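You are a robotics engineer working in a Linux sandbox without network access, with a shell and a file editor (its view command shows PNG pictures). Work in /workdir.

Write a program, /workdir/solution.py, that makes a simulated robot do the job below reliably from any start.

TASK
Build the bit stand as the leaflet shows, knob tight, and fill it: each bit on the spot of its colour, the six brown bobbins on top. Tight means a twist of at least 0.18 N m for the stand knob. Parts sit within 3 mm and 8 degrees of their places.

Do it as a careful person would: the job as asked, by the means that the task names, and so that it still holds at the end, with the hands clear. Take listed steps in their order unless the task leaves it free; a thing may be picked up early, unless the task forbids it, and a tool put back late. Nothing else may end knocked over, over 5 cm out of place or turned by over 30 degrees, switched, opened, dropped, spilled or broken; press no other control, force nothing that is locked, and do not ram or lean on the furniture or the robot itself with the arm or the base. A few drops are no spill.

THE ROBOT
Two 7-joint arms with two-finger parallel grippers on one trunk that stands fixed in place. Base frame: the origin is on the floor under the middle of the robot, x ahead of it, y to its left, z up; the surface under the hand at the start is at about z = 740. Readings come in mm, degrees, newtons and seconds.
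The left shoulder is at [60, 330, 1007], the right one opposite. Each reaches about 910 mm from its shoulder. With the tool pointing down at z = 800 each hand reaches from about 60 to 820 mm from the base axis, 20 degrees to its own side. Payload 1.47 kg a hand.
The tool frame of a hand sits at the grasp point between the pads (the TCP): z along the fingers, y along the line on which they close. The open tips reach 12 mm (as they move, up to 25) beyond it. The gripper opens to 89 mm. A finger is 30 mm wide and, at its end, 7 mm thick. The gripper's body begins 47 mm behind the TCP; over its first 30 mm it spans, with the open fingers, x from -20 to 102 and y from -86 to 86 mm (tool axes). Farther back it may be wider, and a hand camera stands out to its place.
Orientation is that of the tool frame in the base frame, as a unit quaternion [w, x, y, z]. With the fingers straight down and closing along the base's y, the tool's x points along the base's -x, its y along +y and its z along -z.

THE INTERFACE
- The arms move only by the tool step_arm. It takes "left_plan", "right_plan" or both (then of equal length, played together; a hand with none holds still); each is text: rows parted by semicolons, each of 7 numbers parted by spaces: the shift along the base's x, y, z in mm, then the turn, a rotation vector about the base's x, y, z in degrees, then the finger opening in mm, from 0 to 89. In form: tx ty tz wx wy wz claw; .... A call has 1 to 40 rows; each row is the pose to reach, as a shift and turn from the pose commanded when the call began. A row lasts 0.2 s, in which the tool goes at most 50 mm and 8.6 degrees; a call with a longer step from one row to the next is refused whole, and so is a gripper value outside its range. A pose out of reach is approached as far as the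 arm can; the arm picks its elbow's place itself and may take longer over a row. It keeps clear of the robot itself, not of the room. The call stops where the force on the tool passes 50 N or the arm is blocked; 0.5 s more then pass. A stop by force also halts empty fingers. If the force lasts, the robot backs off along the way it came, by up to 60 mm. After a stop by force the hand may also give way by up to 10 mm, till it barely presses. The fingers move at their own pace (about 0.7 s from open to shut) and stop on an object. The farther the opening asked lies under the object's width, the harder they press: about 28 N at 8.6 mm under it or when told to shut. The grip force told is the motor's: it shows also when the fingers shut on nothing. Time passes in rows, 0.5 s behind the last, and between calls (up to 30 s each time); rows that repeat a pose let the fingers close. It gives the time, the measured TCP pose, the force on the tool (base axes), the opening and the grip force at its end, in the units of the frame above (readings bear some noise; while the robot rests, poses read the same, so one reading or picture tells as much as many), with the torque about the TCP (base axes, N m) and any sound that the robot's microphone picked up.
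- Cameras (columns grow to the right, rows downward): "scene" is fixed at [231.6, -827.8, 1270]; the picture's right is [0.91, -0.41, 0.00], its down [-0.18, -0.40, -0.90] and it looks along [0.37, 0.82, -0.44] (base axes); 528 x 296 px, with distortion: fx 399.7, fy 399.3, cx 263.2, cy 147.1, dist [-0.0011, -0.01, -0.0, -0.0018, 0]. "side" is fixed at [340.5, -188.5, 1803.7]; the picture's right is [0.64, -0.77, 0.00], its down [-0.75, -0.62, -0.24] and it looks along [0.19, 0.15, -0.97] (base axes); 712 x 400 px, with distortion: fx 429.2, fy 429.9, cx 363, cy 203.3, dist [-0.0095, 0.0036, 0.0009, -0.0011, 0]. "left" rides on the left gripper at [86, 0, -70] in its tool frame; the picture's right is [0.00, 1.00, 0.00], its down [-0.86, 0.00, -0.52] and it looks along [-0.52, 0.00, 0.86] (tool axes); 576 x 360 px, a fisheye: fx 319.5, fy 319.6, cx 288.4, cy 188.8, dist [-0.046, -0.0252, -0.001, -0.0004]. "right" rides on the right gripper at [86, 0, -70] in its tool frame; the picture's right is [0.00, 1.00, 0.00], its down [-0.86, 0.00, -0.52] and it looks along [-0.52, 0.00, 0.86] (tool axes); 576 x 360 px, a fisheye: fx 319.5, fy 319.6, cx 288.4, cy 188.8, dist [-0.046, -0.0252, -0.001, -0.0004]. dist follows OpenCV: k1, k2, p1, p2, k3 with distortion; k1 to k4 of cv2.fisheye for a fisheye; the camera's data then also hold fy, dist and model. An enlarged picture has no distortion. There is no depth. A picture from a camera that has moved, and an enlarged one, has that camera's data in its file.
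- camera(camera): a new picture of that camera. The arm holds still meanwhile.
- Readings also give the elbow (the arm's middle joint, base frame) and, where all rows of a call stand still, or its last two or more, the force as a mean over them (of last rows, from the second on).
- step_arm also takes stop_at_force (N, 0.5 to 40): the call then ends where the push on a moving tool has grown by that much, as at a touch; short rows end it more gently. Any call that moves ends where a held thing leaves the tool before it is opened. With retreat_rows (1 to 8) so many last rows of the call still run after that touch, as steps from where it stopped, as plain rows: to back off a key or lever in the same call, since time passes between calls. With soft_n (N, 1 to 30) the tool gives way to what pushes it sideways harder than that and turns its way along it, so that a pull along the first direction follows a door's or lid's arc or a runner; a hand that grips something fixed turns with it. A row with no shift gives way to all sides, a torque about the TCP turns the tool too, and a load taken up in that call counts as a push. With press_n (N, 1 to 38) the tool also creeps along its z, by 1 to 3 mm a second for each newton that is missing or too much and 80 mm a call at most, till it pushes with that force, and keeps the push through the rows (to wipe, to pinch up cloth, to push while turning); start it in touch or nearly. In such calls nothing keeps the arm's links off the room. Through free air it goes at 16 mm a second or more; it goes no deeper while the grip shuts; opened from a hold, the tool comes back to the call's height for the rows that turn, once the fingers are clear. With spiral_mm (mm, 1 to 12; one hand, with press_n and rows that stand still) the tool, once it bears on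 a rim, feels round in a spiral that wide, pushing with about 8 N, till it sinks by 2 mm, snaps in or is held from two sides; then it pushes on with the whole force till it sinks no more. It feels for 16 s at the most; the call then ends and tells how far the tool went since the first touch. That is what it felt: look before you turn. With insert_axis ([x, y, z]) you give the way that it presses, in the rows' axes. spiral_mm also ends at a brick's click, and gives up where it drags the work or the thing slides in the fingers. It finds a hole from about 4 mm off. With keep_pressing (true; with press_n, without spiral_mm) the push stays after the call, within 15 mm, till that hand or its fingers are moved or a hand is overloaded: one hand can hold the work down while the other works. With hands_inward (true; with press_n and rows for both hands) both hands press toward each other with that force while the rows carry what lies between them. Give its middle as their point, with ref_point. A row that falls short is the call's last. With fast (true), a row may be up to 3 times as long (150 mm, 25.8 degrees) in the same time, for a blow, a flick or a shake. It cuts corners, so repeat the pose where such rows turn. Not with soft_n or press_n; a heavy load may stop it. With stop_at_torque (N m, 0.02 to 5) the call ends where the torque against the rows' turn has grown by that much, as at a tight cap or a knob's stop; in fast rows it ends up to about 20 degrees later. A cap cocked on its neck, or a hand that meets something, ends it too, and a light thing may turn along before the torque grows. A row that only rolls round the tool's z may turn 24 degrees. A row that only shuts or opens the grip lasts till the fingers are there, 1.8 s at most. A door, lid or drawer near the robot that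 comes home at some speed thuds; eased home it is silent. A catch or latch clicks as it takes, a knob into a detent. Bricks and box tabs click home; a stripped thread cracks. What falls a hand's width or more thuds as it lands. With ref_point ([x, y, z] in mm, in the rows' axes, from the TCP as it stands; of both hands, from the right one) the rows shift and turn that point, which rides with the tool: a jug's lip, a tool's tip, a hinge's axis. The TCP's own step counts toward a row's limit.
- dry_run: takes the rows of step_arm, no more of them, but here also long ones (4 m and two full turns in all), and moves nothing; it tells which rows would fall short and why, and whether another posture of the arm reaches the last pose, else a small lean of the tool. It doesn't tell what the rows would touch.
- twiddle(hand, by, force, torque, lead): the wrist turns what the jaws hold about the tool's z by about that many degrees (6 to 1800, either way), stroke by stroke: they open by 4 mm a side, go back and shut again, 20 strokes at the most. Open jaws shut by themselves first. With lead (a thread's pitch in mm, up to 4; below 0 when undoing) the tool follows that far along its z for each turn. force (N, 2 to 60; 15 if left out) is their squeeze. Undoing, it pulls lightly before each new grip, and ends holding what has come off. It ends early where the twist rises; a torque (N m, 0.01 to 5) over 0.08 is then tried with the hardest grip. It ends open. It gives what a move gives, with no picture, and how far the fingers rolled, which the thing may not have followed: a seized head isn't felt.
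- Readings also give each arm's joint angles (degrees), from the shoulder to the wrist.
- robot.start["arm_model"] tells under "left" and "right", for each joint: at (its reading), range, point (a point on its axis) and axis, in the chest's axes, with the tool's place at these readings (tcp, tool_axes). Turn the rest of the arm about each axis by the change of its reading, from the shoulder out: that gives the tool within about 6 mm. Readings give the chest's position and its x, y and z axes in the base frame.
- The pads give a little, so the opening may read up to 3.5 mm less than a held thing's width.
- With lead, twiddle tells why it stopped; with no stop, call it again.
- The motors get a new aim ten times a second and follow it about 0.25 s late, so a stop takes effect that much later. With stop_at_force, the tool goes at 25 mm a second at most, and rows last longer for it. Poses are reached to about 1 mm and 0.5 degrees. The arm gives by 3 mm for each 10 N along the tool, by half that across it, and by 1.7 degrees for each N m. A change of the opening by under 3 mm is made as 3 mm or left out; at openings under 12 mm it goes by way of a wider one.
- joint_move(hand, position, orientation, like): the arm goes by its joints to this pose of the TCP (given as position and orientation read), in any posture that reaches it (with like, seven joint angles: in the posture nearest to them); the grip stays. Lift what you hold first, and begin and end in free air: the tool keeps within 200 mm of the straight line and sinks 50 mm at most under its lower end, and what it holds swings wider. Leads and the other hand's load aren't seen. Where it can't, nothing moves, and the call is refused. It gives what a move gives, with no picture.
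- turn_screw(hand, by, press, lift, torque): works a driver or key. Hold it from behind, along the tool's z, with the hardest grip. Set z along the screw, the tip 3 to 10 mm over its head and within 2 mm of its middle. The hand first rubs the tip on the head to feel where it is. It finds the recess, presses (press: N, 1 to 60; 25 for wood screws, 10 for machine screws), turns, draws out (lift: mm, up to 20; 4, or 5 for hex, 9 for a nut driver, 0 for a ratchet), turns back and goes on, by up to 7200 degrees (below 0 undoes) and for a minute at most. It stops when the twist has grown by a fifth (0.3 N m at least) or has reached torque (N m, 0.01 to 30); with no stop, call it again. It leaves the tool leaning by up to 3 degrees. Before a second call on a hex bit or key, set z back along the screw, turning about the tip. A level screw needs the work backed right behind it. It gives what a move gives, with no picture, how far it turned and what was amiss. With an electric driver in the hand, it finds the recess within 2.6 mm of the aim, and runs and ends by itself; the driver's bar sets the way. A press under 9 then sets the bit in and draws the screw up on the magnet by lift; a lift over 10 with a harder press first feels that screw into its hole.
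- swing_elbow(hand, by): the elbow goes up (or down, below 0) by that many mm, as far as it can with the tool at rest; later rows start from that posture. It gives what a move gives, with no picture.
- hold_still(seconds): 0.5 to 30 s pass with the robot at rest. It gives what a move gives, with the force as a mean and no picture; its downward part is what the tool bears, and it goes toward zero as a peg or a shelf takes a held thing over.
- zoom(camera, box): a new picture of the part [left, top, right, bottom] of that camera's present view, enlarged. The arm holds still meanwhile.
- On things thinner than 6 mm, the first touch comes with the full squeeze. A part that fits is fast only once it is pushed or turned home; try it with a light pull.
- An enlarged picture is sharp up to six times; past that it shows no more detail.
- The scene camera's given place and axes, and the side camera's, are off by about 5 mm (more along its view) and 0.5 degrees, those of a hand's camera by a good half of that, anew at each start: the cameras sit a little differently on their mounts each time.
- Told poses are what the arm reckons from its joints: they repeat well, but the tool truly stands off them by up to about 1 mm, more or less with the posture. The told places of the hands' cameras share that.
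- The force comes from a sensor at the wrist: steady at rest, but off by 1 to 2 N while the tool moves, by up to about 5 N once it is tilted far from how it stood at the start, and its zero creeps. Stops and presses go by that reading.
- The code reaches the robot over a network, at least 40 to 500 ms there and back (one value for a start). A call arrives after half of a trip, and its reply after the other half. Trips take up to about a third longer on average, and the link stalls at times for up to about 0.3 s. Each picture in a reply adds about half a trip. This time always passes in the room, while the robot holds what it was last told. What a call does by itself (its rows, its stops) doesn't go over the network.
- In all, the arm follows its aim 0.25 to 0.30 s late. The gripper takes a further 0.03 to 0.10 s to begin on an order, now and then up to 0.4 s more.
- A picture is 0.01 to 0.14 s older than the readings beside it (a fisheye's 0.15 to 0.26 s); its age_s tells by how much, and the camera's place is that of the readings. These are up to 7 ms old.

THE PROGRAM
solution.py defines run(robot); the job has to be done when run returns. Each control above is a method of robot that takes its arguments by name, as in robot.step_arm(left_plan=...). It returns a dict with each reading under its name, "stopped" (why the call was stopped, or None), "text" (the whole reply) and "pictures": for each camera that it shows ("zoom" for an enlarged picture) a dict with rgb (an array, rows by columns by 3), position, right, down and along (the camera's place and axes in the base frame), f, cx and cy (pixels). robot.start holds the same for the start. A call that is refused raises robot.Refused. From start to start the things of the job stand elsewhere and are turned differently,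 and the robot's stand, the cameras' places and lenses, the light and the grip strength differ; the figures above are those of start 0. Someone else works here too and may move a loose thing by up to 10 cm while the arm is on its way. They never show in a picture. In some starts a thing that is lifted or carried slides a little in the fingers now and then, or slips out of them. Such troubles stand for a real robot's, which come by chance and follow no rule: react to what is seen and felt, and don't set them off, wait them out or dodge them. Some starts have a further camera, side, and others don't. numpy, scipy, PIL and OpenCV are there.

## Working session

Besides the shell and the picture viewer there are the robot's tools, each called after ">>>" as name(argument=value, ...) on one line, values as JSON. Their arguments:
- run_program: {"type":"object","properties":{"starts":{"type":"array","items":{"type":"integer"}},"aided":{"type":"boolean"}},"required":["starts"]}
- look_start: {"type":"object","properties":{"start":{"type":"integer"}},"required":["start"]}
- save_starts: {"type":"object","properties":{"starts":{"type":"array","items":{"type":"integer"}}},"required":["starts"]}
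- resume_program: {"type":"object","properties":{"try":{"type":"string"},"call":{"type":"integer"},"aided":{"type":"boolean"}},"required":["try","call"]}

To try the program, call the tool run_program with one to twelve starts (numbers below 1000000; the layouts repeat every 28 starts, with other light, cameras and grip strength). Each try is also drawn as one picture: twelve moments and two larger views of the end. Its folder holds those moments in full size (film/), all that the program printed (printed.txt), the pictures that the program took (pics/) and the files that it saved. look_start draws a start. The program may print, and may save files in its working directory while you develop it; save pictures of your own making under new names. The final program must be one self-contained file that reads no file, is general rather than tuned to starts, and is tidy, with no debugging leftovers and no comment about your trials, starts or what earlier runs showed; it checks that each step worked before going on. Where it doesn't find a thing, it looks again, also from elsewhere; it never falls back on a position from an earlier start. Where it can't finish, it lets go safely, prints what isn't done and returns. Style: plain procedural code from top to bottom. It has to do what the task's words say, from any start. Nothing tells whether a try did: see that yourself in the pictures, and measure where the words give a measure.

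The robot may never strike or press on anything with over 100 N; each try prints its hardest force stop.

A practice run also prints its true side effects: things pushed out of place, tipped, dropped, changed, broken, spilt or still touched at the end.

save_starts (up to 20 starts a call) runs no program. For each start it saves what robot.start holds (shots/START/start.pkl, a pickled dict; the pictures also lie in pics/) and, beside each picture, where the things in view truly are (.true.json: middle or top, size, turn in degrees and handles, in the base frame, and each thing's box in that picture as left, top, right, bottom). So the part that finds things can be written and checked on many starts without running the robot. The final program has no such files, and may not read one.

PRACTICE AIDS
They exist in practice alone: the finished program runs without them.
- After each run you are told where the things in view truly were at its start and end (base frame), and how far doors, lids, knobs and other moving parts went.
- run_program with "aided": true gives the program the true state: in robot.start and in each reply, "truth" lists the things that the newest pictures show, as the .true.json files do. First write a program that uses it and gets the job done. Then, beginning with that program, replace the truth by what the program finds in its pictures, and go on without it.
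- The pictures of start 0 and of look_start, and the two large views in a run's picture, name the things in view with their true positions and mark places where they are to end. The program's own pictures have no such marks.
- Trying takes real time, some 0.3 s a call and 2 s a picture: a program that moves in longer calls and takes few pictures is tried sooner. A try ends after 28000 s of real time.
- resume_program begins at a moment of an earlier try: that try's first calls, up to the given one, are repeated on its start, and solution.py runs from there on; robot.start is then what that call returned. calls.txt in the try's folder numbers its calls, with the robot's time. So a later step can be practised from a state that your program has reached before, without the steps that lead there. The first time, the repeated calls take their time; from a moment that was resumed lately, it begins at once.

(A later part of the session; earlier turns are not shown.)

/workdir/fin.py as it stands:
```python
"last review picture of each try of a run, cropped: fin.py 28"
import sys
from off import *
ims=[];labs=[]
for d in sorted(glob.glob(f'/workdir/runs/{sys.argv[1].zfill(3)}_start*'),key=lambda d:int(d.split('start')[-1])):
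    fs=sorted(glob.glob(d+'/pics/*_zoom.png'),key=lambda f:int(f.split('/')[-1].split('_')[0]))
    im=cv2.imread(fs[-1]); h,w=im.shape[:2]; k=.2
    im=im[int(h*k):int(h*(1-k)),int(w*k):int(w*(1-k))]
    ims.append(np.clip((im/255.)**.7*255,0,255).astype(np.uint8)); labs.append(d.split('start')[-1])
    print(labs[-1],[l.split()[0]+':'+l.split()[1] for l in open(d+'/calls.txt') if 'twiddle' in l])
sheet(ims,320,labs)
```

>>> run_program(starts=[139,112,113,114,115,116,118,119,120,123,125,126])

```text
start 139: the program ran to its end; ended at 2297 s after 1151 calls; force stops 0; side effects: none; picture: runs/036_start139/film.png
truly, at the start (base frame, mm): bit stand base middle [620.0, 10.0, 809.0], turned -90.0 degrees; barrel stone middle [548.0, 140.0, 757.0], turned -145.0 degrees; bullet stone middle [752.0, 153.0, 755.0], turned -179.0 degrees; ball stone middle [685.0, 292.0, 754.0], turned -103.0 degrees; cup stone middle [644.0, 222.0, 758.0], turned -84.0 degrees; saucer stone middle [748.0, 231.0, 760.0], turned -131.0 degrees; felt cone middle [746.0, 304.0, 756.0], turned 173.0 degrees; rubber point middle [686.0, 219.0, 755.0], turned -117.0 degrees; bristle wheel middle [691.0, 333.0, 759.0], turned 147.0 degrees; flap wheel middle [634.0, 391.0, 751.0], turned -174.0 degrees; buffing wheel middle [717.0, 149.0, 760.0], turned -78.0 degrees; turned spacer middle [466.0, -218.0, 764.0], turned 46.0 degrees; upper tier middle [555.0, -160.0, 778.0], turned -90.0 degrees; sanding bobbin middle [744.0, 73.0, 755.0], turned 124.0 degrees; sanding bobbin middle [733.0, 26.0, 755.0], turned -82.0 degrees; sanding bobbin middle [695.0, -354.0, 755.0], turned 75.0 degrees
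truly, at the end (base frame, mm): bit stand base middle [622.0, 9.0, 809.0], turned -90.0 degrees; barrel stone middle [555.0, 9.0, 792.0], turned -177.0 degrees; bullet stone middle [569.0, -30.0, 794.0], turned 79.0 degrees; ball stone middle [602.0, -54.0, 792.0], turned 76.0 degrees; cup stone middle [644.0, -55.0, 791.0], turned 83.0 degrees; saucer stone middle [676.0, -30.0, 791.0], turned 122.0 degrees; felt cone middle [688.0, 9.0, 794.0], turned -37.0 degrees; rubber point middle [675.0, 48.0, 793.0], turned 4.0 degrees; bristle wheel middle [642.0, 71.0, 790.0], turned -57.0 degrees; flap wheel middle [601.0, 72.0, 791.0], turned 113.0 degrees; buffing wheel middle [569.0, 47.0, 790.0], turned 49.0 degrees; turned spacer middle [622.0, 9.0, 785.0], turned 47.0 degrees; upper tier middle [622.0, 9.0, 829.0], turned -90.0 degrees; sanding bobbin middle [639.0, -20.0, 833.0], turned -152.0 degrees; sanding bobbin middle [656.0, 9.0, 833.0], turned -14.0 degrees; sanding bobbin middle [587.0, 8.0, 833.0], turned 94.0 degrees

start 112: the program ran to its end; ended at 2050 s after 1067 calls; force stops 0; side effects: none; picture: runs/036_start112/film.png
truly, at the start (base frame, mm): bit stand base middle [615.0, -40.0, 809.0], turned -90.0 degrees; barrel stone middle [554.0, 76.0, 757.0], turned 167.0 degrees; bullet stone middle [590.0, 103.0, 759.0], turned -130.0 degrees; ball stone middle [751.0, 193.0, 754.0], turned -73.0 degrees; cup stone middle [734.0, -34.0, 755.0], turned -76.0 degrees; saucer stone middle [683.0, 159.0, 760.0], turned -172.0 degrees; felt cone middle [725.0, 283.0, 756.0], turned 85.0 degrees; rubber point middle [758.0, 103.0, 755.0], turned -151.0 degrees; bristle wheel middle [624.0, 259.0, 763.0], turned -147.0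 degrees; flap wheel middle [578.0, 304.0, 758.0], turned 150.0 degrees; buffing wheel middle [720.0, 142.0, 760.0], turned 78.0 degrees; turned spacer middle [534.0, -290.0, 764.0], turned -26.0 degrees; upper tier middle [493.0, -209.0, 778.0], turned 89.0 degrees; sanding bobbin middle [621.0, 104.0, 759.0], turned 147.0 degrees; sanding bobbin middle [589.0, -175.0, 755.0], turned 33.0 degrees; sanding bobbin middle [686.0, -279.0, 755.0], turned 21.0 degrees
truly, at the end (base frame, mm): bit stand base middle [616.0, -42.0, 809.0], turned -90.0 degrees; barrel stone middle [550.0, -42.0, 791.0], turned 78.0 degrees; bullet stone middle [563.0, -81.0, 794.0], turned 34.0 degrees; ball stone middle [595.0, -105.0, 792.0], turned 56.0 degrees; cup stone middle [636.0, -105.0, 791.0], turned 121.0 degrees; saucer stone middle [669.0, -81.0, 791.0], turned 127.0 degrees; felt cone middle [682.0, -42.0, 794.0], turned 31.0 degrees; rubber point middle [669.0, -4.0, 793.0], turned 25.0 degrees; bristle wheel middle [637.0, 20.0, 791.0], turned 69.0 degrees; flap wheel middle [597.0, 20.0, 791.0], turned 76.0 degrees; buffing wheel middle [562.0, -3.0, 791.0], turned 98.0 degrees; turned spacer middle [616.0, -42.0, 785.0], turned 61.0 degrees; upper tier middle [616.0, -42.0, 829.0], turned 90.0 degrees; sanding bobbin middle [633.0, -71.0, 833.0], turned 119.0 degrees; sanding bobbin middle [633.0, -13.0, 833.0], turned 58.0 degrees; sanding bobbin middle [598.0, -13.0, 833.0], turned 51.0 degrees

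start 113: the program ran to its end; ended at 2688 s after 1203 calls; force stops 0; side effects: none; picture: runs/036_start113/film.png
truly, at the start (base frame, mm): bit stand base middle [576.0, -32.0, 809.0], turned -176.0 degrees; barrel stone middle [729.0, 25.0, 757.0], turned 14.0 degrees; bullet stone middle [693.0, -121.0, 755.0], turned 172.0 degrees; ball stone middle [584.0, 283.0, 757.0], turned 34.0 degrees; cup stone middle [722.0, 99.0, 754.0], turned 34.0 degrees; saucer stone middle [687.0, 177.0, 760.0], turned -98.0 degrees; felt cone middle [656.0, 284.0, 756.0], turned 3.0 degrees; rubber point middle [572.0, 140.0, 776.0], turned -89.0 degrees; bristle wheel middle [691.0, 222.0, 759.0], turned 107.0 degrees; flap wheel middle [694.0, 259.0, 758.0], turned -15.0 degrees; buffing wheel middle [736.0, -136.0, 760.0], turned 59.0 degrees; turned spacer middle [493.0, -306.0, 764.0], turned 130.0 degrees; upper tier middle [473.0, -208.0, 778.0], turned 164.0 degrees; sanding bobbin middle [581.0, -253.0, 755.0], turned 177.0 degrees; sanding bobbin middle [608.0, -217.0, 755.0], turned -55.0 degrees; sanding bobbin middle [725.0, -398.0, 755.0], turned -103.0 degrees
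truly, at the end (base frame, mm): bit stand base middle [578.0, -34.0, 809.0], turned -176.0 degrees; barrel stone middle [574.0, 32.0, 791.0], turned 65.0 degrees; bullet stone middle [536.0, 16.0, 794.0], turned 83.0 degrees; ball stone middle [514.0, -17.0, 792.0], turned -169.0 degrees; cup stone middle [517.0, -58.0, 791.0], turned 114.0 degrees; saucer stone middle [543.0, -89.0, 791.0], turned 101.0 degrees; felt cone middle [582.0, -100.0, 794.0], turned 161.0 degrees; rubber point middle [620.0, -84.0, 793.0], turned 112.0 degrees; bristle wheel middle [642.0, -50.0, 790.0], turned -46.0 degrees; flap wheel middle [639.0, -9.0, 791.0], turned -24.0 degrees; buffing wheel middle [613.0, 22.0, 790.0], turned 163.0 degrees; turned spacer middle [578.0, -34.0, 785.0], turned -57.0 degrees; upper tier middle [578.0, -34.0, 829.0], turned 71.0 degrees; sanding bobbin middle [572.0, 0.0, 833.0], turned 33.0 degrees; sanding bobbin middle [585.0, -67.0, 833.0], turned -123.0 degrees; sanding bobbin middle [546.0, -23.0, 833.0], turned 29.0 degrees
blue bit: the right hand met something on its way
the right hand did not get where it was sent
brown bobbin: the part slipped out of the fingers
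brown bobbin: the right arm was stopped on its way: stopped (right hand): the held thing left the tool; the commanded pose is now the measured one
brown bobbin: the part slipped out of the fingers

start 114: the program ran to its end; ended at 2059 s after 1058 calls; force stops 0; side effects: none; picture: runs/036_start114/film.png
truly, at the start (base frame, mm): bit stand base middle [620.0, -40.0, 809.0], turned -90.0 degrees; barrel stone middle [689.0, 116.0, 757.0], turned 14.0 degrees; bullet stone middle [745.0, -25.0, 755.0], turned 89.0 degrees; ball stone middle [616.0, 270.0, 758.0], turned -169.0 degrees; cup stone middle [592.0, 95.0, 774.0], turned -90.0 degrees; saucer stone middle [744.0, 98.0, 760.0], turned -87.0 degrees; felt cone middle [750.0, 202.0, 756.0], turned -152.0 degrees; rubber point middle [557.0, 168.0, 755.0], turned -72.0 degrees; bristle wheel middle [710.0, 217.0, 759.0], turned -66.0 degrees; flap wheel middle [585.0, 305.0, 758.0], turned -174.0 degrees; buffing wheel middle [718.0, 149.0, 760.0], turned -88.0 degrees; turned spacer middle [491.0, -310.0, 764.0], turned -163.0 degrees; upper tier middle [520.0, -220.0, 778.0], turned 107.0 degrees; sanding bobbin middle [684.0, -155.0, 755.0], turned -178.0 degrees; sanding bobbin middle [731.0, -163.0, 755.0], turned 168.0 degrees; sanding bobbin middle [741.0, -323.0, 755.0], turned -6.0 degrees
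truly, at the end (base frame, mm): bit stand base middle [620.0, -42.0, 809.0], turned -90.0 degrees; barrel stone middle [554.0, -41.0, 792.0], turned -177.0 degrees; bullet stone middle [567.0, -80.0, 794.0], turned 61.0 degrees; ball stone middle [600.0, -104.0, 792.0], turned 51.0 degrees; cup stone middle [641.0, -104.0, 791.0], turned 38.0 degrees; saucer stone middle [674.0, -80.0, 790.0], turned 145.0 degrees; felt cone middle [686.0, -41.0, 794.0], turned 0.0 degrees; rubber point middle [674.0, -2.0, 794.0], turned 62.0 degrees; bristle wheel middle [641.0, 22.0, 791.0], turned -23.0 degrees; flap wheel middle [600.0, 21.0, 791.0], turned 77.0 degrees; buffing wheel middle [567.0, -3.0, 790.0], turned 68.0 degrees; turned spacer middle [621.0, -41.0, 785.0], turned 33.0 degrees; upper tier middle [620.0, -41.0, 829.0], turned 104.0 degrees; sanding bobbin middle [653.0, -33.0, 833.0], turned -46.0 degrees; sanding bobbin middle [643.0, -66.0, 833.0], turned -154.0 degrees; sanding bobbin middle [587.0, -49.0, 833.0], turned 91.0 degrees
blue bit: the blue part has turned in the fingers

start 115: the program ran to its end; ended at 2394 s after 1218 calls; force stops 0; side effects: none; picture: runs/036_start115/film.png
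truly, at the start (base frame, mm): bit stand base middle [620.0, -40.0, 809.0], turned -90.0 degrees; barrel stone middle [669.0, 170.0, 761.0], turned -49.0 degrees; bullet stone middle [747.0, 56.0, 755.0], turned -58.0 degrees; ball stone middle [604.0, 286.0, 756.0], turned 115.0 degrees; cup stone middle [771.0, 157.0, 762.0], turned 86.0 degrees; saucer stone middle [586.0, 146.0, 759.0], turned 103.0 degrees; felt cone middle [680.0, 282.0, 755.0], turned -68.0 degrees; rubber point middle [603.0, 104.0, 759.0], turned -148.0 degrees; bristle wheel middle [718.0, 328.0, 759.0], turned 83.0 degrees; flap wheel middle [639.0, 321.0, 758.0], turned 159.0 degrees; buffing wheel middle [601.0, -185.0, 756.0], turned -159.0 degrees; turned spacer middle [523.0, -277.0, 764.0], turned 116.0 degrees; upper tier middle [451.0, -114.0, 776.0], turned -68.0 degrees; sanding bobbin middle [752.0, 113.0, 755.0], turned 14.0 degrees; sanding bobbin middle [760.0, -206.0, 755.0], turned 57.0 degrees; sanding bobbin middle [675.0, -309.0, 755.0], turned -33.0 degrees
truly, at the end (base frame, mm): bit stand base middle [622.0, -41.0, 809.0], turned -90.0 degrees; barrel stone middle [555.0, -40.0, 792.0], turned 102.0 degrees; bullet stone middle [567.0, -79.0, 794.0], turned 95.0 degrees; ball stone middle [601.0, -105.0, 792.0], turned 66.0 degrees; cup stone middle [642.0, -105.0, 791.0], turned 174.0 degrees; saucer stone middle [675.0, -81.0, 791.0], turned 118.0 degrees; felt cone middle [688.0, -42.0, 794.0], turned 2.0 degrees; rubber point middle [676.0, -3.0, 793.0], turned 85.0 degrees; bristle wheel middle [643.0, 21.0, 790.0], turned -23.0 degrees; flap wheel middle [602.0, 22.0, 791.0], turned 82.0 degrees; buffing wheel middle [568.0, -2.0, 790.0], turned -49.0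 degrees; turned spacer middle [622.0, -41.0, 785.0], turned -124.0 degrees; upper tier middle [622.0, -41.0, 829.0], turned 150.0 degrees; sanding bobbin middle [638.0, -11.0, 833.0], turned -25.0 degrees; sanding bobbin middle [605.0, -11.0, 833.0], turned 64.0 degrees; sanding bobbin middle [588.0, -41.0, 833.0], turned 79.0 degrees
blue bit: the blue part has turned in the fingers
spacer: the spacer part is not where it was
brown bobbin: the brown part is not in the fingers
the part slipped out of the fingers
brown bobbin: the part slipped out of the fingers

start 116: the program ran to its end; ended at 6593 s after 3704 calls; force stops 12, the hardest at 50 N; side effects: none; picture: runs/036_start116/film.png
truly, at the start (base frame, mm): bit stand base middle [620.0, -40.0, 809.0], turned -90.0 degrees; barrel stone middle [627.0, 165.0, 761.0], turned -143.0 degrees; bullet stone middle [554.0, 136.0, 755.0], turned 177.0 degrees; ball stone middle [620.0, 210.0, 758.0], turned 79.0 degrees; cup stone middle [678.0, 155.0, 754.0], turned 163.0 degrees; saucer stone middle [719.0, 113.0, 760.0], turned 63.0 degrees; felt cone middle [742.0, 201.0, 756.0], turned -53.0 degrees; rubber point middle [742.0, 69.0, 755.0], turned -153.0 degrees; bristle wheel middle [654.0, 304.0, 759.0], turned -150.0 degrees; flap wheel middle [717.0, 288.0, 758.0], turned -178.0 degrees; buffing wheel middle [750.0, -30.0, 760.0], turned 25.0 degrees; turned spacer middle [520.0, -303.0, 764.0], turned -118.0 degrees; upper tier middle [523.0, -203.0, 778.0], turned -157.0 degrees; sanding bobbin middle [762.0, -189.0, 755.0], turned -124.0 degrees; sanding bobbin middle [730.0, -143.0, 755.0], turned 92.0 degrees; sanding bobbin middle [766.0, -355.0, 755.0], turned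 4.0 degrees
truly, at the end (base frame, mm): bit stand base middle [543.0, -70.0, 806.0], turned -112.0 degrees; barrel stone middle [740.0, -72.0, 748.0], turned 24.0 degrees; bullet stone middle [853.0, 258.0, 746.0], turned -28.0 degrees; ball stone middle [502.0, -121.0, 783.0], turned 179.0 degrees; cup stone middle [704.0, 36.0, 745.0], turned -141.0 degrees; saucer stone middle [720.0, -84.0, 747.0], turned 100.0 degrees; felt cone middle [510.0, -116.0, 769.0], turned 25.0 degrees; rubber point middle [543.0, -162.0, 758.0], turned 102.0 degrees; bristle wheel middle [453.0, -38.0, 774.0], turned -55.0 degrees; flap wheel middle [451.0, 116.0, 763.0], turned -46.0 degrees; buffing wheel middle [509.0, -14.0, 787.0], turned -105.0 degrees; turned spacer middle [546.0, -69.0, 782.0], turned -39.0 degrees; upper tier middle [542.0, -71.0, 826.0], turned -170.0 degrees; sanding bobbin middle [560.0, -186.0, 758.0], turned -148.0 degrees; sanding bobbin middle [532.0, -180.0, 774.0], turned 174.0 degrees; sanding bobbin middle [778.0, -369.0, 746.0], turned 5.0 degrees
 where it was
grey bit: the stand is not where it was
grey bit: the stand is not where it was
grey bit: the stand is not where it was
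grey bit: the stand is not where it was
green bit: the stand is not where it was
green bit: the stand is not where it was
green bit: the stand is not where it was
green bit: the right hand met something on its way
green bit: the stand is not where it was
green bit: the stand is not where it was
green bit: the stand is not where it was
orange bit: the orange part is not where it was
orange bit: the orange part is hemmed in
orange bit: the orange part is hemmed in
grey bit: the stand is not where it was
grey bit: the stand is not where it was
grey bit: the stand is not where it was
grey bit: the grey part is not in the fingers
grey bit: the grey part is not to be seen in the fingers
green bit: the right hand met something on its way
green bit: the right hand met something on its way
green bit: the right hand met something on its way
orange bit: the orange part is hemmed in
orange bit: the orange part is hemmed in
orange bit: the orange part is hemmed in
grey bit: the grey part is hemmed in
grey bit: the grey part is hemmed in
grey bit: the grey part is hemmed in
green bit: the right hand met something on its way
green bit: the right hand met something on its way
green bit: the stand is not where it was
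green bit: the stand is not where it was
green bit: the stand is not where it was
pink bit: the pink part is not where it was
pink bit: the stand is not where it was
pink bit: the stand is not where it was
pink bit: the stand is not where it was
setting it down as it is: the pink part cannot be put down as it is held
pink bit: the pink part is hemmed in
orange bit: the orange part is hemmed in
orange bit: the orange part is hemmed in
orange bit: the orange part is hemmed in
grey bit: the pink part is not in the fingers
green bit: the green part is hemmed in
green bit: the green part is hemmed in
green bit: the green part is hemmed in
pink bit: the part slipped out of the fingers
orange bit: the orange part is hemmed in
orange bit: the orange part is hemmed in
green bit: the green part is not where it was
green bit: the green part is hemmed in
not done: grey bit
not done: green bit
not done: orange bit
not done: pink bit
not done: purple bit
not done: red bit
not done: white bit
not done: knob
not done: brown bobbin
not done: brown bobbin
not done: brown bobbin
not done: brown bobbin
not done: brown bobbin
not done: brown bobbin

start 118: the program ran to its end; ended at 2347 s after 1118 calls; force stops 0; side effects: none; picture: runs/036_start118/film.png
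truly, at the start (base frame, mm): bit stand base middle [620.0, -40.0, 809.0], turned -90.0 degrees; barrel stone middle [746.0, 166.0, 757.0], turned -58.0 degrees; bullet stone middle [556.0, 129.0, 755.0], turned 162.0 degrees; ball stone middle [684.0, 185.0, 754.0], turned 174.0 degrees; cup stone middle [739.0, 38.0, 754.0], turned 43.0 degrees; saucer stone middle [721.0, 92.0, 760.0], turned 13.0 degrees; felt cone middle [642.0, 188.0, 760.0], turned 144.0 degrees; rubber point middle [758.0, -63.0, 755.0], turned 1.0 degrees; bristle wheel middle [606.0, 329.0, 759.0], turned -116.0 degrees; flap wheel middle [646.0, 325.0, 758.0], turned -113.0 degrees; buffing wheel middle [669.0, 99.0, 760.0], turned 83.0 degrees; turned spacer middle [560.0, -310.0, 764.0], turned -90.0 degrees; upper tier middle [470.0, -223.0, 778.0], turned 170.0 degrees; sanding bobbin middle [625.0, -236.0, 755.0], turned -2.0 degrees; sanding bobbin middle [734.0, 1.0, 755.0], turned -53.0 degrees; sanding bobbin middle [761.0, -291.0, 755.0], turned -98.0 degrees
truly, at the end (base frame, mm): bit stand base middle [623.0, -41.0, 809.0], turned -89.0 degrees; barrel stone middle [557.0, -41.0, 792.0], turned 104.0 degrees; bullet stone middle [572.0, -81.0, 794.0], turned 82.0 degrees; ball stone middle [603.0, -104.0, 792.0], turned 52.0 degrees; cup stone middle [646.0, -103.0, 791.0], turned 119.0 degrees; saucer stone middle [677.0, -79.0, 790.0], turned 144.0 degrees; felt cone middle [689.0, -40.0, 794.0], turned -29.0 degrees; rubber point middle [676.0, -1.0, 793.0], turned 83.0 degrees; bristle wheel middle [642.0, 23.0, 791.0], turned -58.0 degrees; flap wheel middle [603.0, 21.0, 791.0], turned 78.0 degrees; buffing wheel middle [569.0, -3.0, 790.0], turned 94.0 degrees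; turned spacer middle [623.0, -40.0, 785.0], turned -15.0 degrees; upper tier middle [623.0, -41.0, 829.0], turned 143.0 degrees; sanding bobbin middle [637.0, -72.0, 833.0], turned -120.0 degrees; sanding bobbin middle [657.0, -44.0, 833.0], turned -129.0 degrees; sanding bobbin middle [603.0, -67.0, 833.0], turned 119.0 degrees

start 119: the program ran to its end; ended at 2463 s after 1195 calls; force stops 0; side effects: none; picture: runs/036_start119/film.png
truly, at the start (base frame, mm): bit stand base middle [620.0, -40.0, 809.0], turned -90.0 degrees; barrel stone middle [643.0, 56.0, 757.0], turned 86.0 degrees; bullet stone middle [685.0, 94.0, 755.0], turned -10.0 degrees; ball stone middle [728.0, 318.0, 754.0], turned -40.0 degrees; cup stone middle [573.0, -168.0, 754.0], turned 157.0 degrees; saucer stone middle [557.0, 134.0, 760.0], turned 24.0 degrees; felt cone middle [728.0, 265.0, 756.0], turned -152.0 degrees; rubber point middle [642.0, -151.0, 755.0], turned -89.0 degrees; bristle wheel middle [581.0, 311.0, 759.0], turned 75.0 degrees; flap wheel middle [678.0, 217.0, 758.0], turned 66.0 degrees; buffing wheel middle [738.0, 66.0, 760.0], turned 20.0 degrees; turned spacer middle [503.0, -315.0, 764.0], turned -54.0 degrees; upper tier middle [453.0, -218.0, 776.0], turned 119.0 degrees; sanding bobbin middle [761.0, -168.0, 755.0], turned -135.0 degrees; sanding bobbin middle [731.0, -89.0, 755.0], turned 109.0 degrees; sanding bobbin middle [778.0, -333.0, 761.0], turned -98.0 degrees
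truly, at the end (base frame, mm): bit stand base middle [622.0, -41.0, 809.0], turned -90.0 degrees; barrel stone middle [556.0, -41.0, 791.0], turned -106.0 degrees; bullet stone middle [568.0, -80.0, 794.0], turned 97.0 degrees; ball stone middle [601.0, -103.0, 792.0], turned 100.0 degrees; cup stone middle [642.0, -104.0, 791.0], turned 116.0 degrees; saucer stone middle [675.0, -80.0, 790.0], turned 148.0 degrees; felt cone middle [688.0, -41.0, 794.0], turned -32.0 degrees; rubber point middle [675.0, -2.0, 793.0], turned 32.0 degrees; bristle wheel middle [642.0, 21.0, 791.0], turned -28.0 degrees; flap wheel middle [601.0, 22.0, 791.0], turned 98.0 degrees; buffing wheel middle [568.0, -2.0, 790.0], turned 88.0 degrees; turned spacer middle [622.0, -41.0, 785.0], turned -161.0 degrees; upper tier middle [621.0, -40.0, 829.0], turned -150.0 degrees; sanding bobbin middle [639.0, -11.0, 833.0], turned -54.0 degrees; sanding bobbin middle [638.0, -70.0, 833.0], turned -148.0 degrees; sanding bobbin middle [587.0, -40.0, 833.0], turned -176.0 degrees

start 120: the program ran to its end; ended at 2533 s after 1213 calls; force stops 0; side effects: none; picture: runs/036_start120/film.png
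truly, at the start (base frame, mm): bit stand base middle [620.0, -40.0, 809.0], turned -90.0 degrees; barrel stone middle [759.0, 108.0, 757.0], turned 142.0 degrees; bullet stone middle [555.0, 109.0, 755.0], turned 45.0 degrees; ball stone middle [713.0, 207.0, 754.0], turned -132.0 degrees; cup stone middle [741.0, -138.0, 754.0], turned 154.0 degrees; saucer stone middle [688.0, 127.0, 760.0], turned 21.0 degrees; felt cone middle [728.0, 248.0, 756.0], turned -21.0 degrees; rubber point middle [591.0, 167.0, 759.0], turned -29.0 degrees; bristle wheel middle [620.0, 233.0, 763.0], turned -180.0 degrees; flap wheel middle [669.0, 315.0, 758.0], turned 85.0 degrees; buffing wheel middle [698.0, 86.0, 760.0], turned 156.0 degrees; turned spacer middle [506.0, -312.0, 764.0], turned -65.0 degrees; upper tier middle [555.0, -210.0, 778.0], turned -90.0 degrees; sanding bobbin middle [614.0, 72.0, 755.0], turned 47.0 degrees; sanding bobbin middle [737.0, -93.0, 755.0], turned 164.0 degrees; sanding bobbin middle [781.0, -297.0, 761.0], turned 113.0 degrees
truly, at the end (base frame, mm): bit stand base middle [622.0, -41.0, 809.0], turned -90.0 degrees; barrel stone middle [555.0, -41.0, 792.0], turned 73.0 degrees; bullet stone middle [569.0, -80.0, 794.0], turned 98.0 degrees; ball stone middle [601.0, -104.0, 792.0], turned 100.0 degrees; cup stone middle [642.0, -104.0, 791.0], turned 113.0 degrees; saucer stone middle [675.0, -80.0, 790.0], turned 146.0 degrees; felt cone middle [688.0, -42.0, 794.0], turned 37.0 degrees; rubber point middle [675.0, -3.0, 793.0], turned 59.0 degrees; bristle wheel middle [643.0, 21.0, 791.0], turned 94.0 degrees; flap wheel middle [602.0, 21.0, 791.0], turned 106.0 degrees; buffing wheel middle [569.0, -3.0, 791.0], turned 83.0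 degrees; turned spacer middle [622.0, -41.0, 785.0], turned -128.0 degrees; upper tier middle [622.0, -41.0, 829.0], turned -90.0 degrees; sanding bobbin middle [656.0, -41.0, 833.0], turned -70.0 degrees; sanding bobbin middle [640.0, -70.0, 833.0], turned -153.0 degrees; sanding bobbin middle [589.0, -42.0, 833.0], turned 129.0 degrees
orange bit: the part slipped out of the fingers

start 123: the program ran to its end; ended at 2461 s after 1169 calls; force stops 0; side effects: none; picture: runs/036_start123/film.png
truly, at the start (base frame, mm): bit stand base middle [620.0, 10.0, 809.0], turned -90.0 degrees; barrel stone middle [721.0, 180.0, 757.0], turned 141.0 degrees; bullet stone middle [693.0, 138.0, 755.0], turned -16.0 degrees; ball stone middle [744.0, 323.0, 754.0], turned 141.0 degrees; cup stone middle [606.0, 180.0, 758.0], turned -33.0 degrees; saucer stone middle [552.0, 216.0, 756.0], turned 64.0 degrees; felt cone middle [628.0, 285.0, 760.0], turned -10.0 degrees; rubber point middle [602.0, 230.0, 759.0], turned 147.0 degrees; bristle wheel middle [717.0, 370.0, 759.0], turned -151.0 degrees; flap wheel middle [614.0, 357.0, 758.0], turned -80.0 degrees; buffing wheel middle [748.0, 127.0, 760.0], turned -167.0 degrees; turned spacer middle [513.0, -238.0, 764.0], turned -64.0 degrees; upper tier middle [555.0, -160.0, 778.0], turned -90.0 degrees; sanding bobbin middle [739.0, -151.0, 755.0], turned -17.0 degrees; sanding bobbin middle [634.0, -88.0, 755.0], turned 125.0 degrees; sanding bobbin middle [749.0, -261.0, 755.0], turned 128.0 degrees
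truly, at the end (base frame, mm): bit stand base middle [622.0, 9.0, 809.0], turned -90.0 degrees; barrel stone middle [556.0, 9.0, 791.0], turned 74.0 degrees; bullet stone middle [569.0, -29.0, 794.0], turned 104.0 degrees; ball stone middle [602.0, -54.0, 792.0], turned 97.0 degrees; cup stone middle [642.0, -54.0, 791.0], turned 110.0 degrees; saucer stone middle [674.0, -30.0, 791.0], turned 173.0 degrees; felt cone middle [687.0, 9.0, 794.0], turned -4.0 degrees; rubber point middle [676.0, 48.0, 793.0], turned 57.0 degrees; bristle wheel middle [642.0, 72.0, 791.0], turned -62.0 degrees; flap wheel middle [602.0, 72.0, 791.0], turned 83.0 degrees; buffing wheel middle [569.0, 48.0, 790.0], turned 69.0 degrees; turned spacer middle [622.0, 9.0, 785.0], turned -82.0 degrees; upper tier middle [622.0, 9.0, 829.0], turned -95.0 degrees; sanding bobbin middle [608.0, 40.0, 833.0], turned -120.0 degrees; sanding bobbin middle [656.0, 6.0, 833.0], turned 78.0 degrees; sanding bobbin middle [603.0, -18.0, 833.0], turned 94.0 degrees
tier: the part slipped out of the fingers
knob: the knob part is not where it was

start 125: the program ran to its end; ended at 2238 s after 1146 calls; force stops 0; side effects: none; picture: runs/036_start125/film.png
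truly, at the start (base frame, mm): bit stand base middle [670.0, 10.0, 809.0], turned -90.0 degrees; barrel stone middle [596.0, 198.0, 757.0], turned 178.0 degrees; bullet stone middle [732.0, 140.0, 755.0], turned -31.0 degrees; ball stone middle [740.0, 294.0, 754.0], turned 139.0 degrees; cup stone middle [691.0, 208.0, 758.0], turned -56.0 degrees; saucer stone middle [778.0, 201.0, 760.0], turned -91.0 degrees; felt cone middle [660.0, 307.0, 760.0], turned -59.0 degrees; rubber point middle [785.0, 66.0, 755.0], turned 93.0 degrees; bristle wheel middle [739.0, 233.0, 756.0], turned -80.0 degrees; flap wheel middle [686.0, 363.0, 758.0], turned 164.0 degrees; buffing wheel middle [766.0, 160.0, 760.0], turned -154.0 degrees; turned spacer middle [610.0, -260.0, 764.0], turned -90.0 degrees; upper tier middle [504.0, -174.0, 777.0], turned 121.0 degrees; sanding bobbin middle [673.0, -113.0, 755.0], turned 71.0 degrees; sanding bobbin middle [800.0, -152.0, 755.0], turned 112.0 degrees; sanding bobbin middle [766.0, -325.0, 755.0], turned -133.0 degrees
truly, at the end (base frame, mm): bit stand base middle [673.0, 9.0, 809.0], turned -90.0 degrees; barrel stone middle [607.0, 9.0, 791.0], turned -74.0 degrees; bullet stone middle [620.0, -30.0, 794.0], turned 61.0 degrees; ball stone middle [652.0, -53.0, 792.0], turned 66.0 degrees; cup stone middle [693.0, -53.0, 791.0], turned 116.0 degrees; saucer stone middle [726.0, -29.0, 790.0], turned 127.0 degrees; felt cone middle [738.0, 9.0, 794.0], turned 2.0 degrees; rubber point middle [726.0, 48.0, 793.0], turned 69.0 degrees; bristle wheel middle [692.0, 72.0, 791.0], turned 7.0 degrees; flap wheel middle [652.0, 72.0, 791.0], turned 83.0 degrees; buffing wheel middle [619.0, 48.0, 790.0], turned 38.0 degrees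; turned spacer middle [673.0, 9.0, 785.0], turned -78.0 degrees; upper tier middle [672.0, 9.0, 829.0], turned 153.0 degrees; sanding bobbin middle [706.0, 11.0, 833.0], turned 149.0 degrees; sanding bobbin middle [656.0, -21.0, 833.0], turned 133.0 degrees; sanding bobbin middle [654.0, 38.0, 833.0], turned 32.0 degrees

start 126: the program ran to its end; ended at 2418 s after 1130 calls; force stops 1, the hardest at 50 N; side effects: none; picture: runs/036_start126/film.png
truly, at the start (base frame, mm): bit stand base middle [620.0, -40.0, 809.0], turned -90.0 degrees; barrel stone middle [745.0, 143.0, 757.0], turned -108.0 degrees; bullet stone middle [783.0, 108.0, 746.0], turned -164.0 degrees; ball stone middle [635.0, 334.0, 753.0], turned 45.0 degrees; cup stone middle [763.0, -19.0, 754.0], turned -151.0 degrees; saucer stone middle [756.0, 41.0, 760.0], turned -130.0 degrees; felt cone middle [702.0, 332.0, 756.0], turned -57.0 degrees; rubber point middle [662.0, 119.0, 759.0], turned -91.0 degrees; bristle wheel middle [691.0, 268.0, 759.0], turned -166.0 degrees; flap wheel middle [683.0, 224.0, 758.0], turned 76.0 degrees; buffing wheel middle [620.0, 80.0, 764.0], turned -120.0 degrees; turned spacer middle [491.0, -304.0, 764.0], turned -49.0 degrees; upper tier middle [555.0, -210.0, 778.0], turned -90.0 degrees; sanding bobbin middle [685.0, -251.0, 759.0], turned -92.0 degrees; sanding bobbin middle [759.0, -88.0, 755.0], turned -180.0 degrees; sanding bobbin middle [738.0, -324.0, 755.0], turned 22.0 degrees
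truly, at the end (base frame, mm): bit stand base middle [623.0, -42.0, 809.0], turned -90.0 degrees; barrel stone middle [558.0, -43.0, 792.0], turned 74.0 degrees; bullet stone middle [570.0, -80.0, 794.0], turned 60.0 degrees; ball stone middle [603.0, -104.0, 792.0], turned 60.0 degrees; cup stone middle [643.0, -105.0, 791.0], turned 107.0 degrees; saucer stone middle [677.0, -81.0, 791.0], turned 124.0 degrees; felt cone middle [689.0, -42.0, 794.0], turned 37.0 degrees; rubber point middle [677.0, -4.0, 793.0], turned 47.0 degrees; bristle wheel middle [644.0, 20.0, 790.0], turned 65.0 degrees; flap wheel middle [603.0, 21.0, 791.0], turned 104.0 degrees; buffing wheel middle [570.0, -3.0, 790.0], turned 39.0 degrees; turned spacer middle [623.0, -42.0, 785.0], turned 35.0 degrees; upper tier middle [623.0, -42.0, 829.0], turned -89.0 degrees; sanding bobbin middle [606.0, -72.0, 833.0], turned 102.0 degrees; sanding bobbin middle [657.0, -41.0, 833.0], turned -155.0 degrees; sanding bobbin middle [605.0, -12.0, 833.0], turned 61.0 degrees
knob: the knob is not on the rod
```

```bash
cd /workdir; timeout 40 python fin.py 36; head -14 runs/036_start116/printed.txt | cut -c1-170; cmp solution.py tmp/main_run036.py && echo same; grep -n -A6 twiddle runs/036_start126/calls.txt | tail -32 | tr '\n' ';'
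```

```text
112 ['703:1318.2', '707:1380.4', '711:1416.1', '712:1427.7']
113 ['748:1671.6', '752:1735.1', '756:1773.7', '757:1786.1']
114 ['671:1265.7', '675:1329.1', '679:1364.9', '680:1376.2']
115 ['774:1495.4', '778:1557.5', '782:1593.8', '783:1605.6']
116 ['707:1303.8']
118 ['741:1514.0', '745:1576.5', '749:1614.3', '750:1626.1']
119 ['836:1704.2', '840:1767.1', '844:1804.7', '845:1816.5']
120 ['772:1571.3', '776:1634.1', '780:1670.5', '781:1682.1']
123 ['767:1570.1', '771:1633.2', '775:1679.6', '776:1691.5']
125 ['742:1435.8', '746:1498.3', '750:1521.7', '751:1533.2']
126 ['724:1465.7', '758:1595.8', '762:1659.0', '766:1694.6', '767:1706.4']
139 ['749:1452.6', '753:1515.0', '757:1540.0', '758:1551.8']
knob: the knob is not on the rod
knob: no loose knob part is in sight
knob: no loose knob part is in sight
knob: no loose knob part is in sight
knob: no loose knob part is in sight
knob: no loose knob part is in sight
knob: no loose knob part is in sight
knob: no loose knob part is in sight
knob: no loose knob part is in sight
knob: no loose knob part is in sight
knob: no loose knob part is in sight
knob: no loose knob part is in sight
knob: no loose knob part is in sight
knob: no loose knob part is in sight
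same
724:724 1465.7 s twiddle;725-725 1466.6 s step_arm;726-726 1467.6 s step_arm;727-727 1469.3 s step_arm;728-728 1471.2 s step_arm;729-729 1474.3 s joint_move;730-730 1476.3 s step_arm;--;758:758 1595.8 s twiddle;759-759 1597.2 s hold_still;760-760 1597.4 s zoom;761-761 1598.6 s step_arm;762:762 1659.0 s twiddle;763-763 1660.3 s hold_still;764-764 1660.5 s zoom;765-765 1661.7 s step_arm;766:766 1694.6 s twiddle;767:767 1706.4 s twiddle;768-768 1707.4 s step_arm;769-769 1708.3 s step_arm;770-770 1709.9 s step_arm;771-771 1711.9 s step_arm;772-772 1715.4 s joint_move;773-773 1717.1 s step_arm;
```

View /workdir/tmp/m.png

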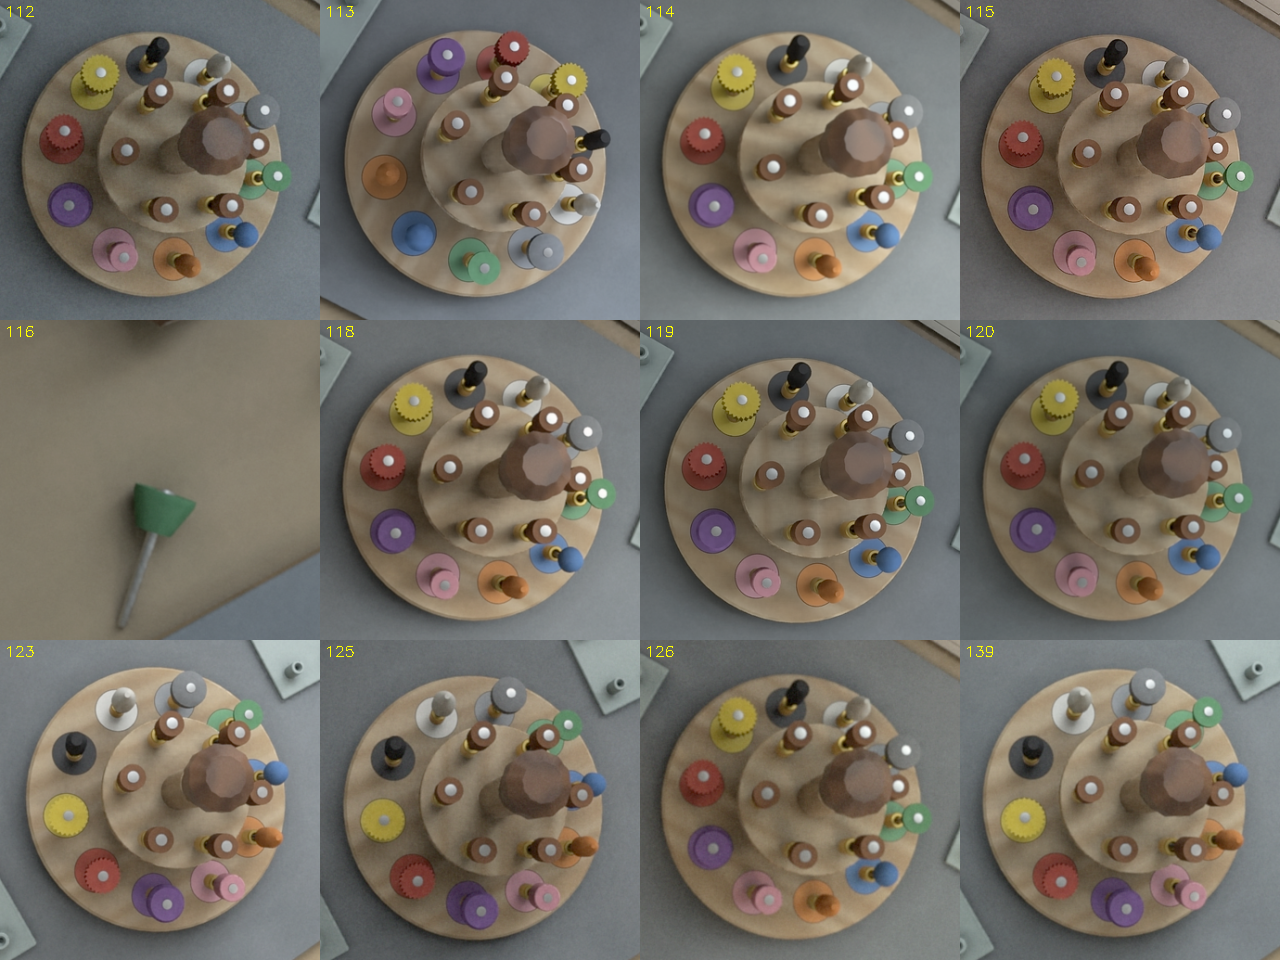

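View /workdir/runs/036_start116/film.png

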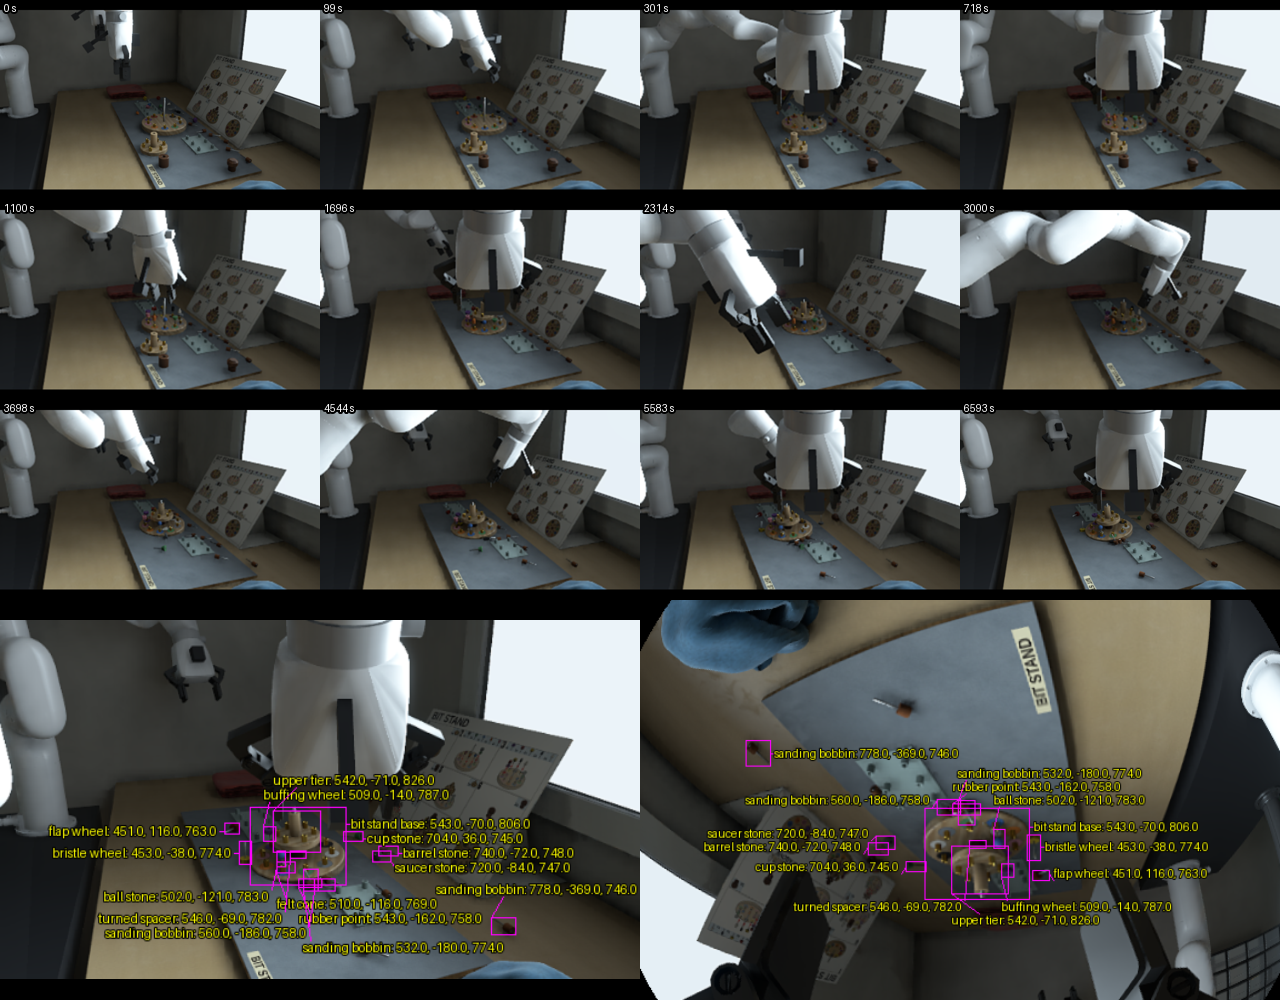

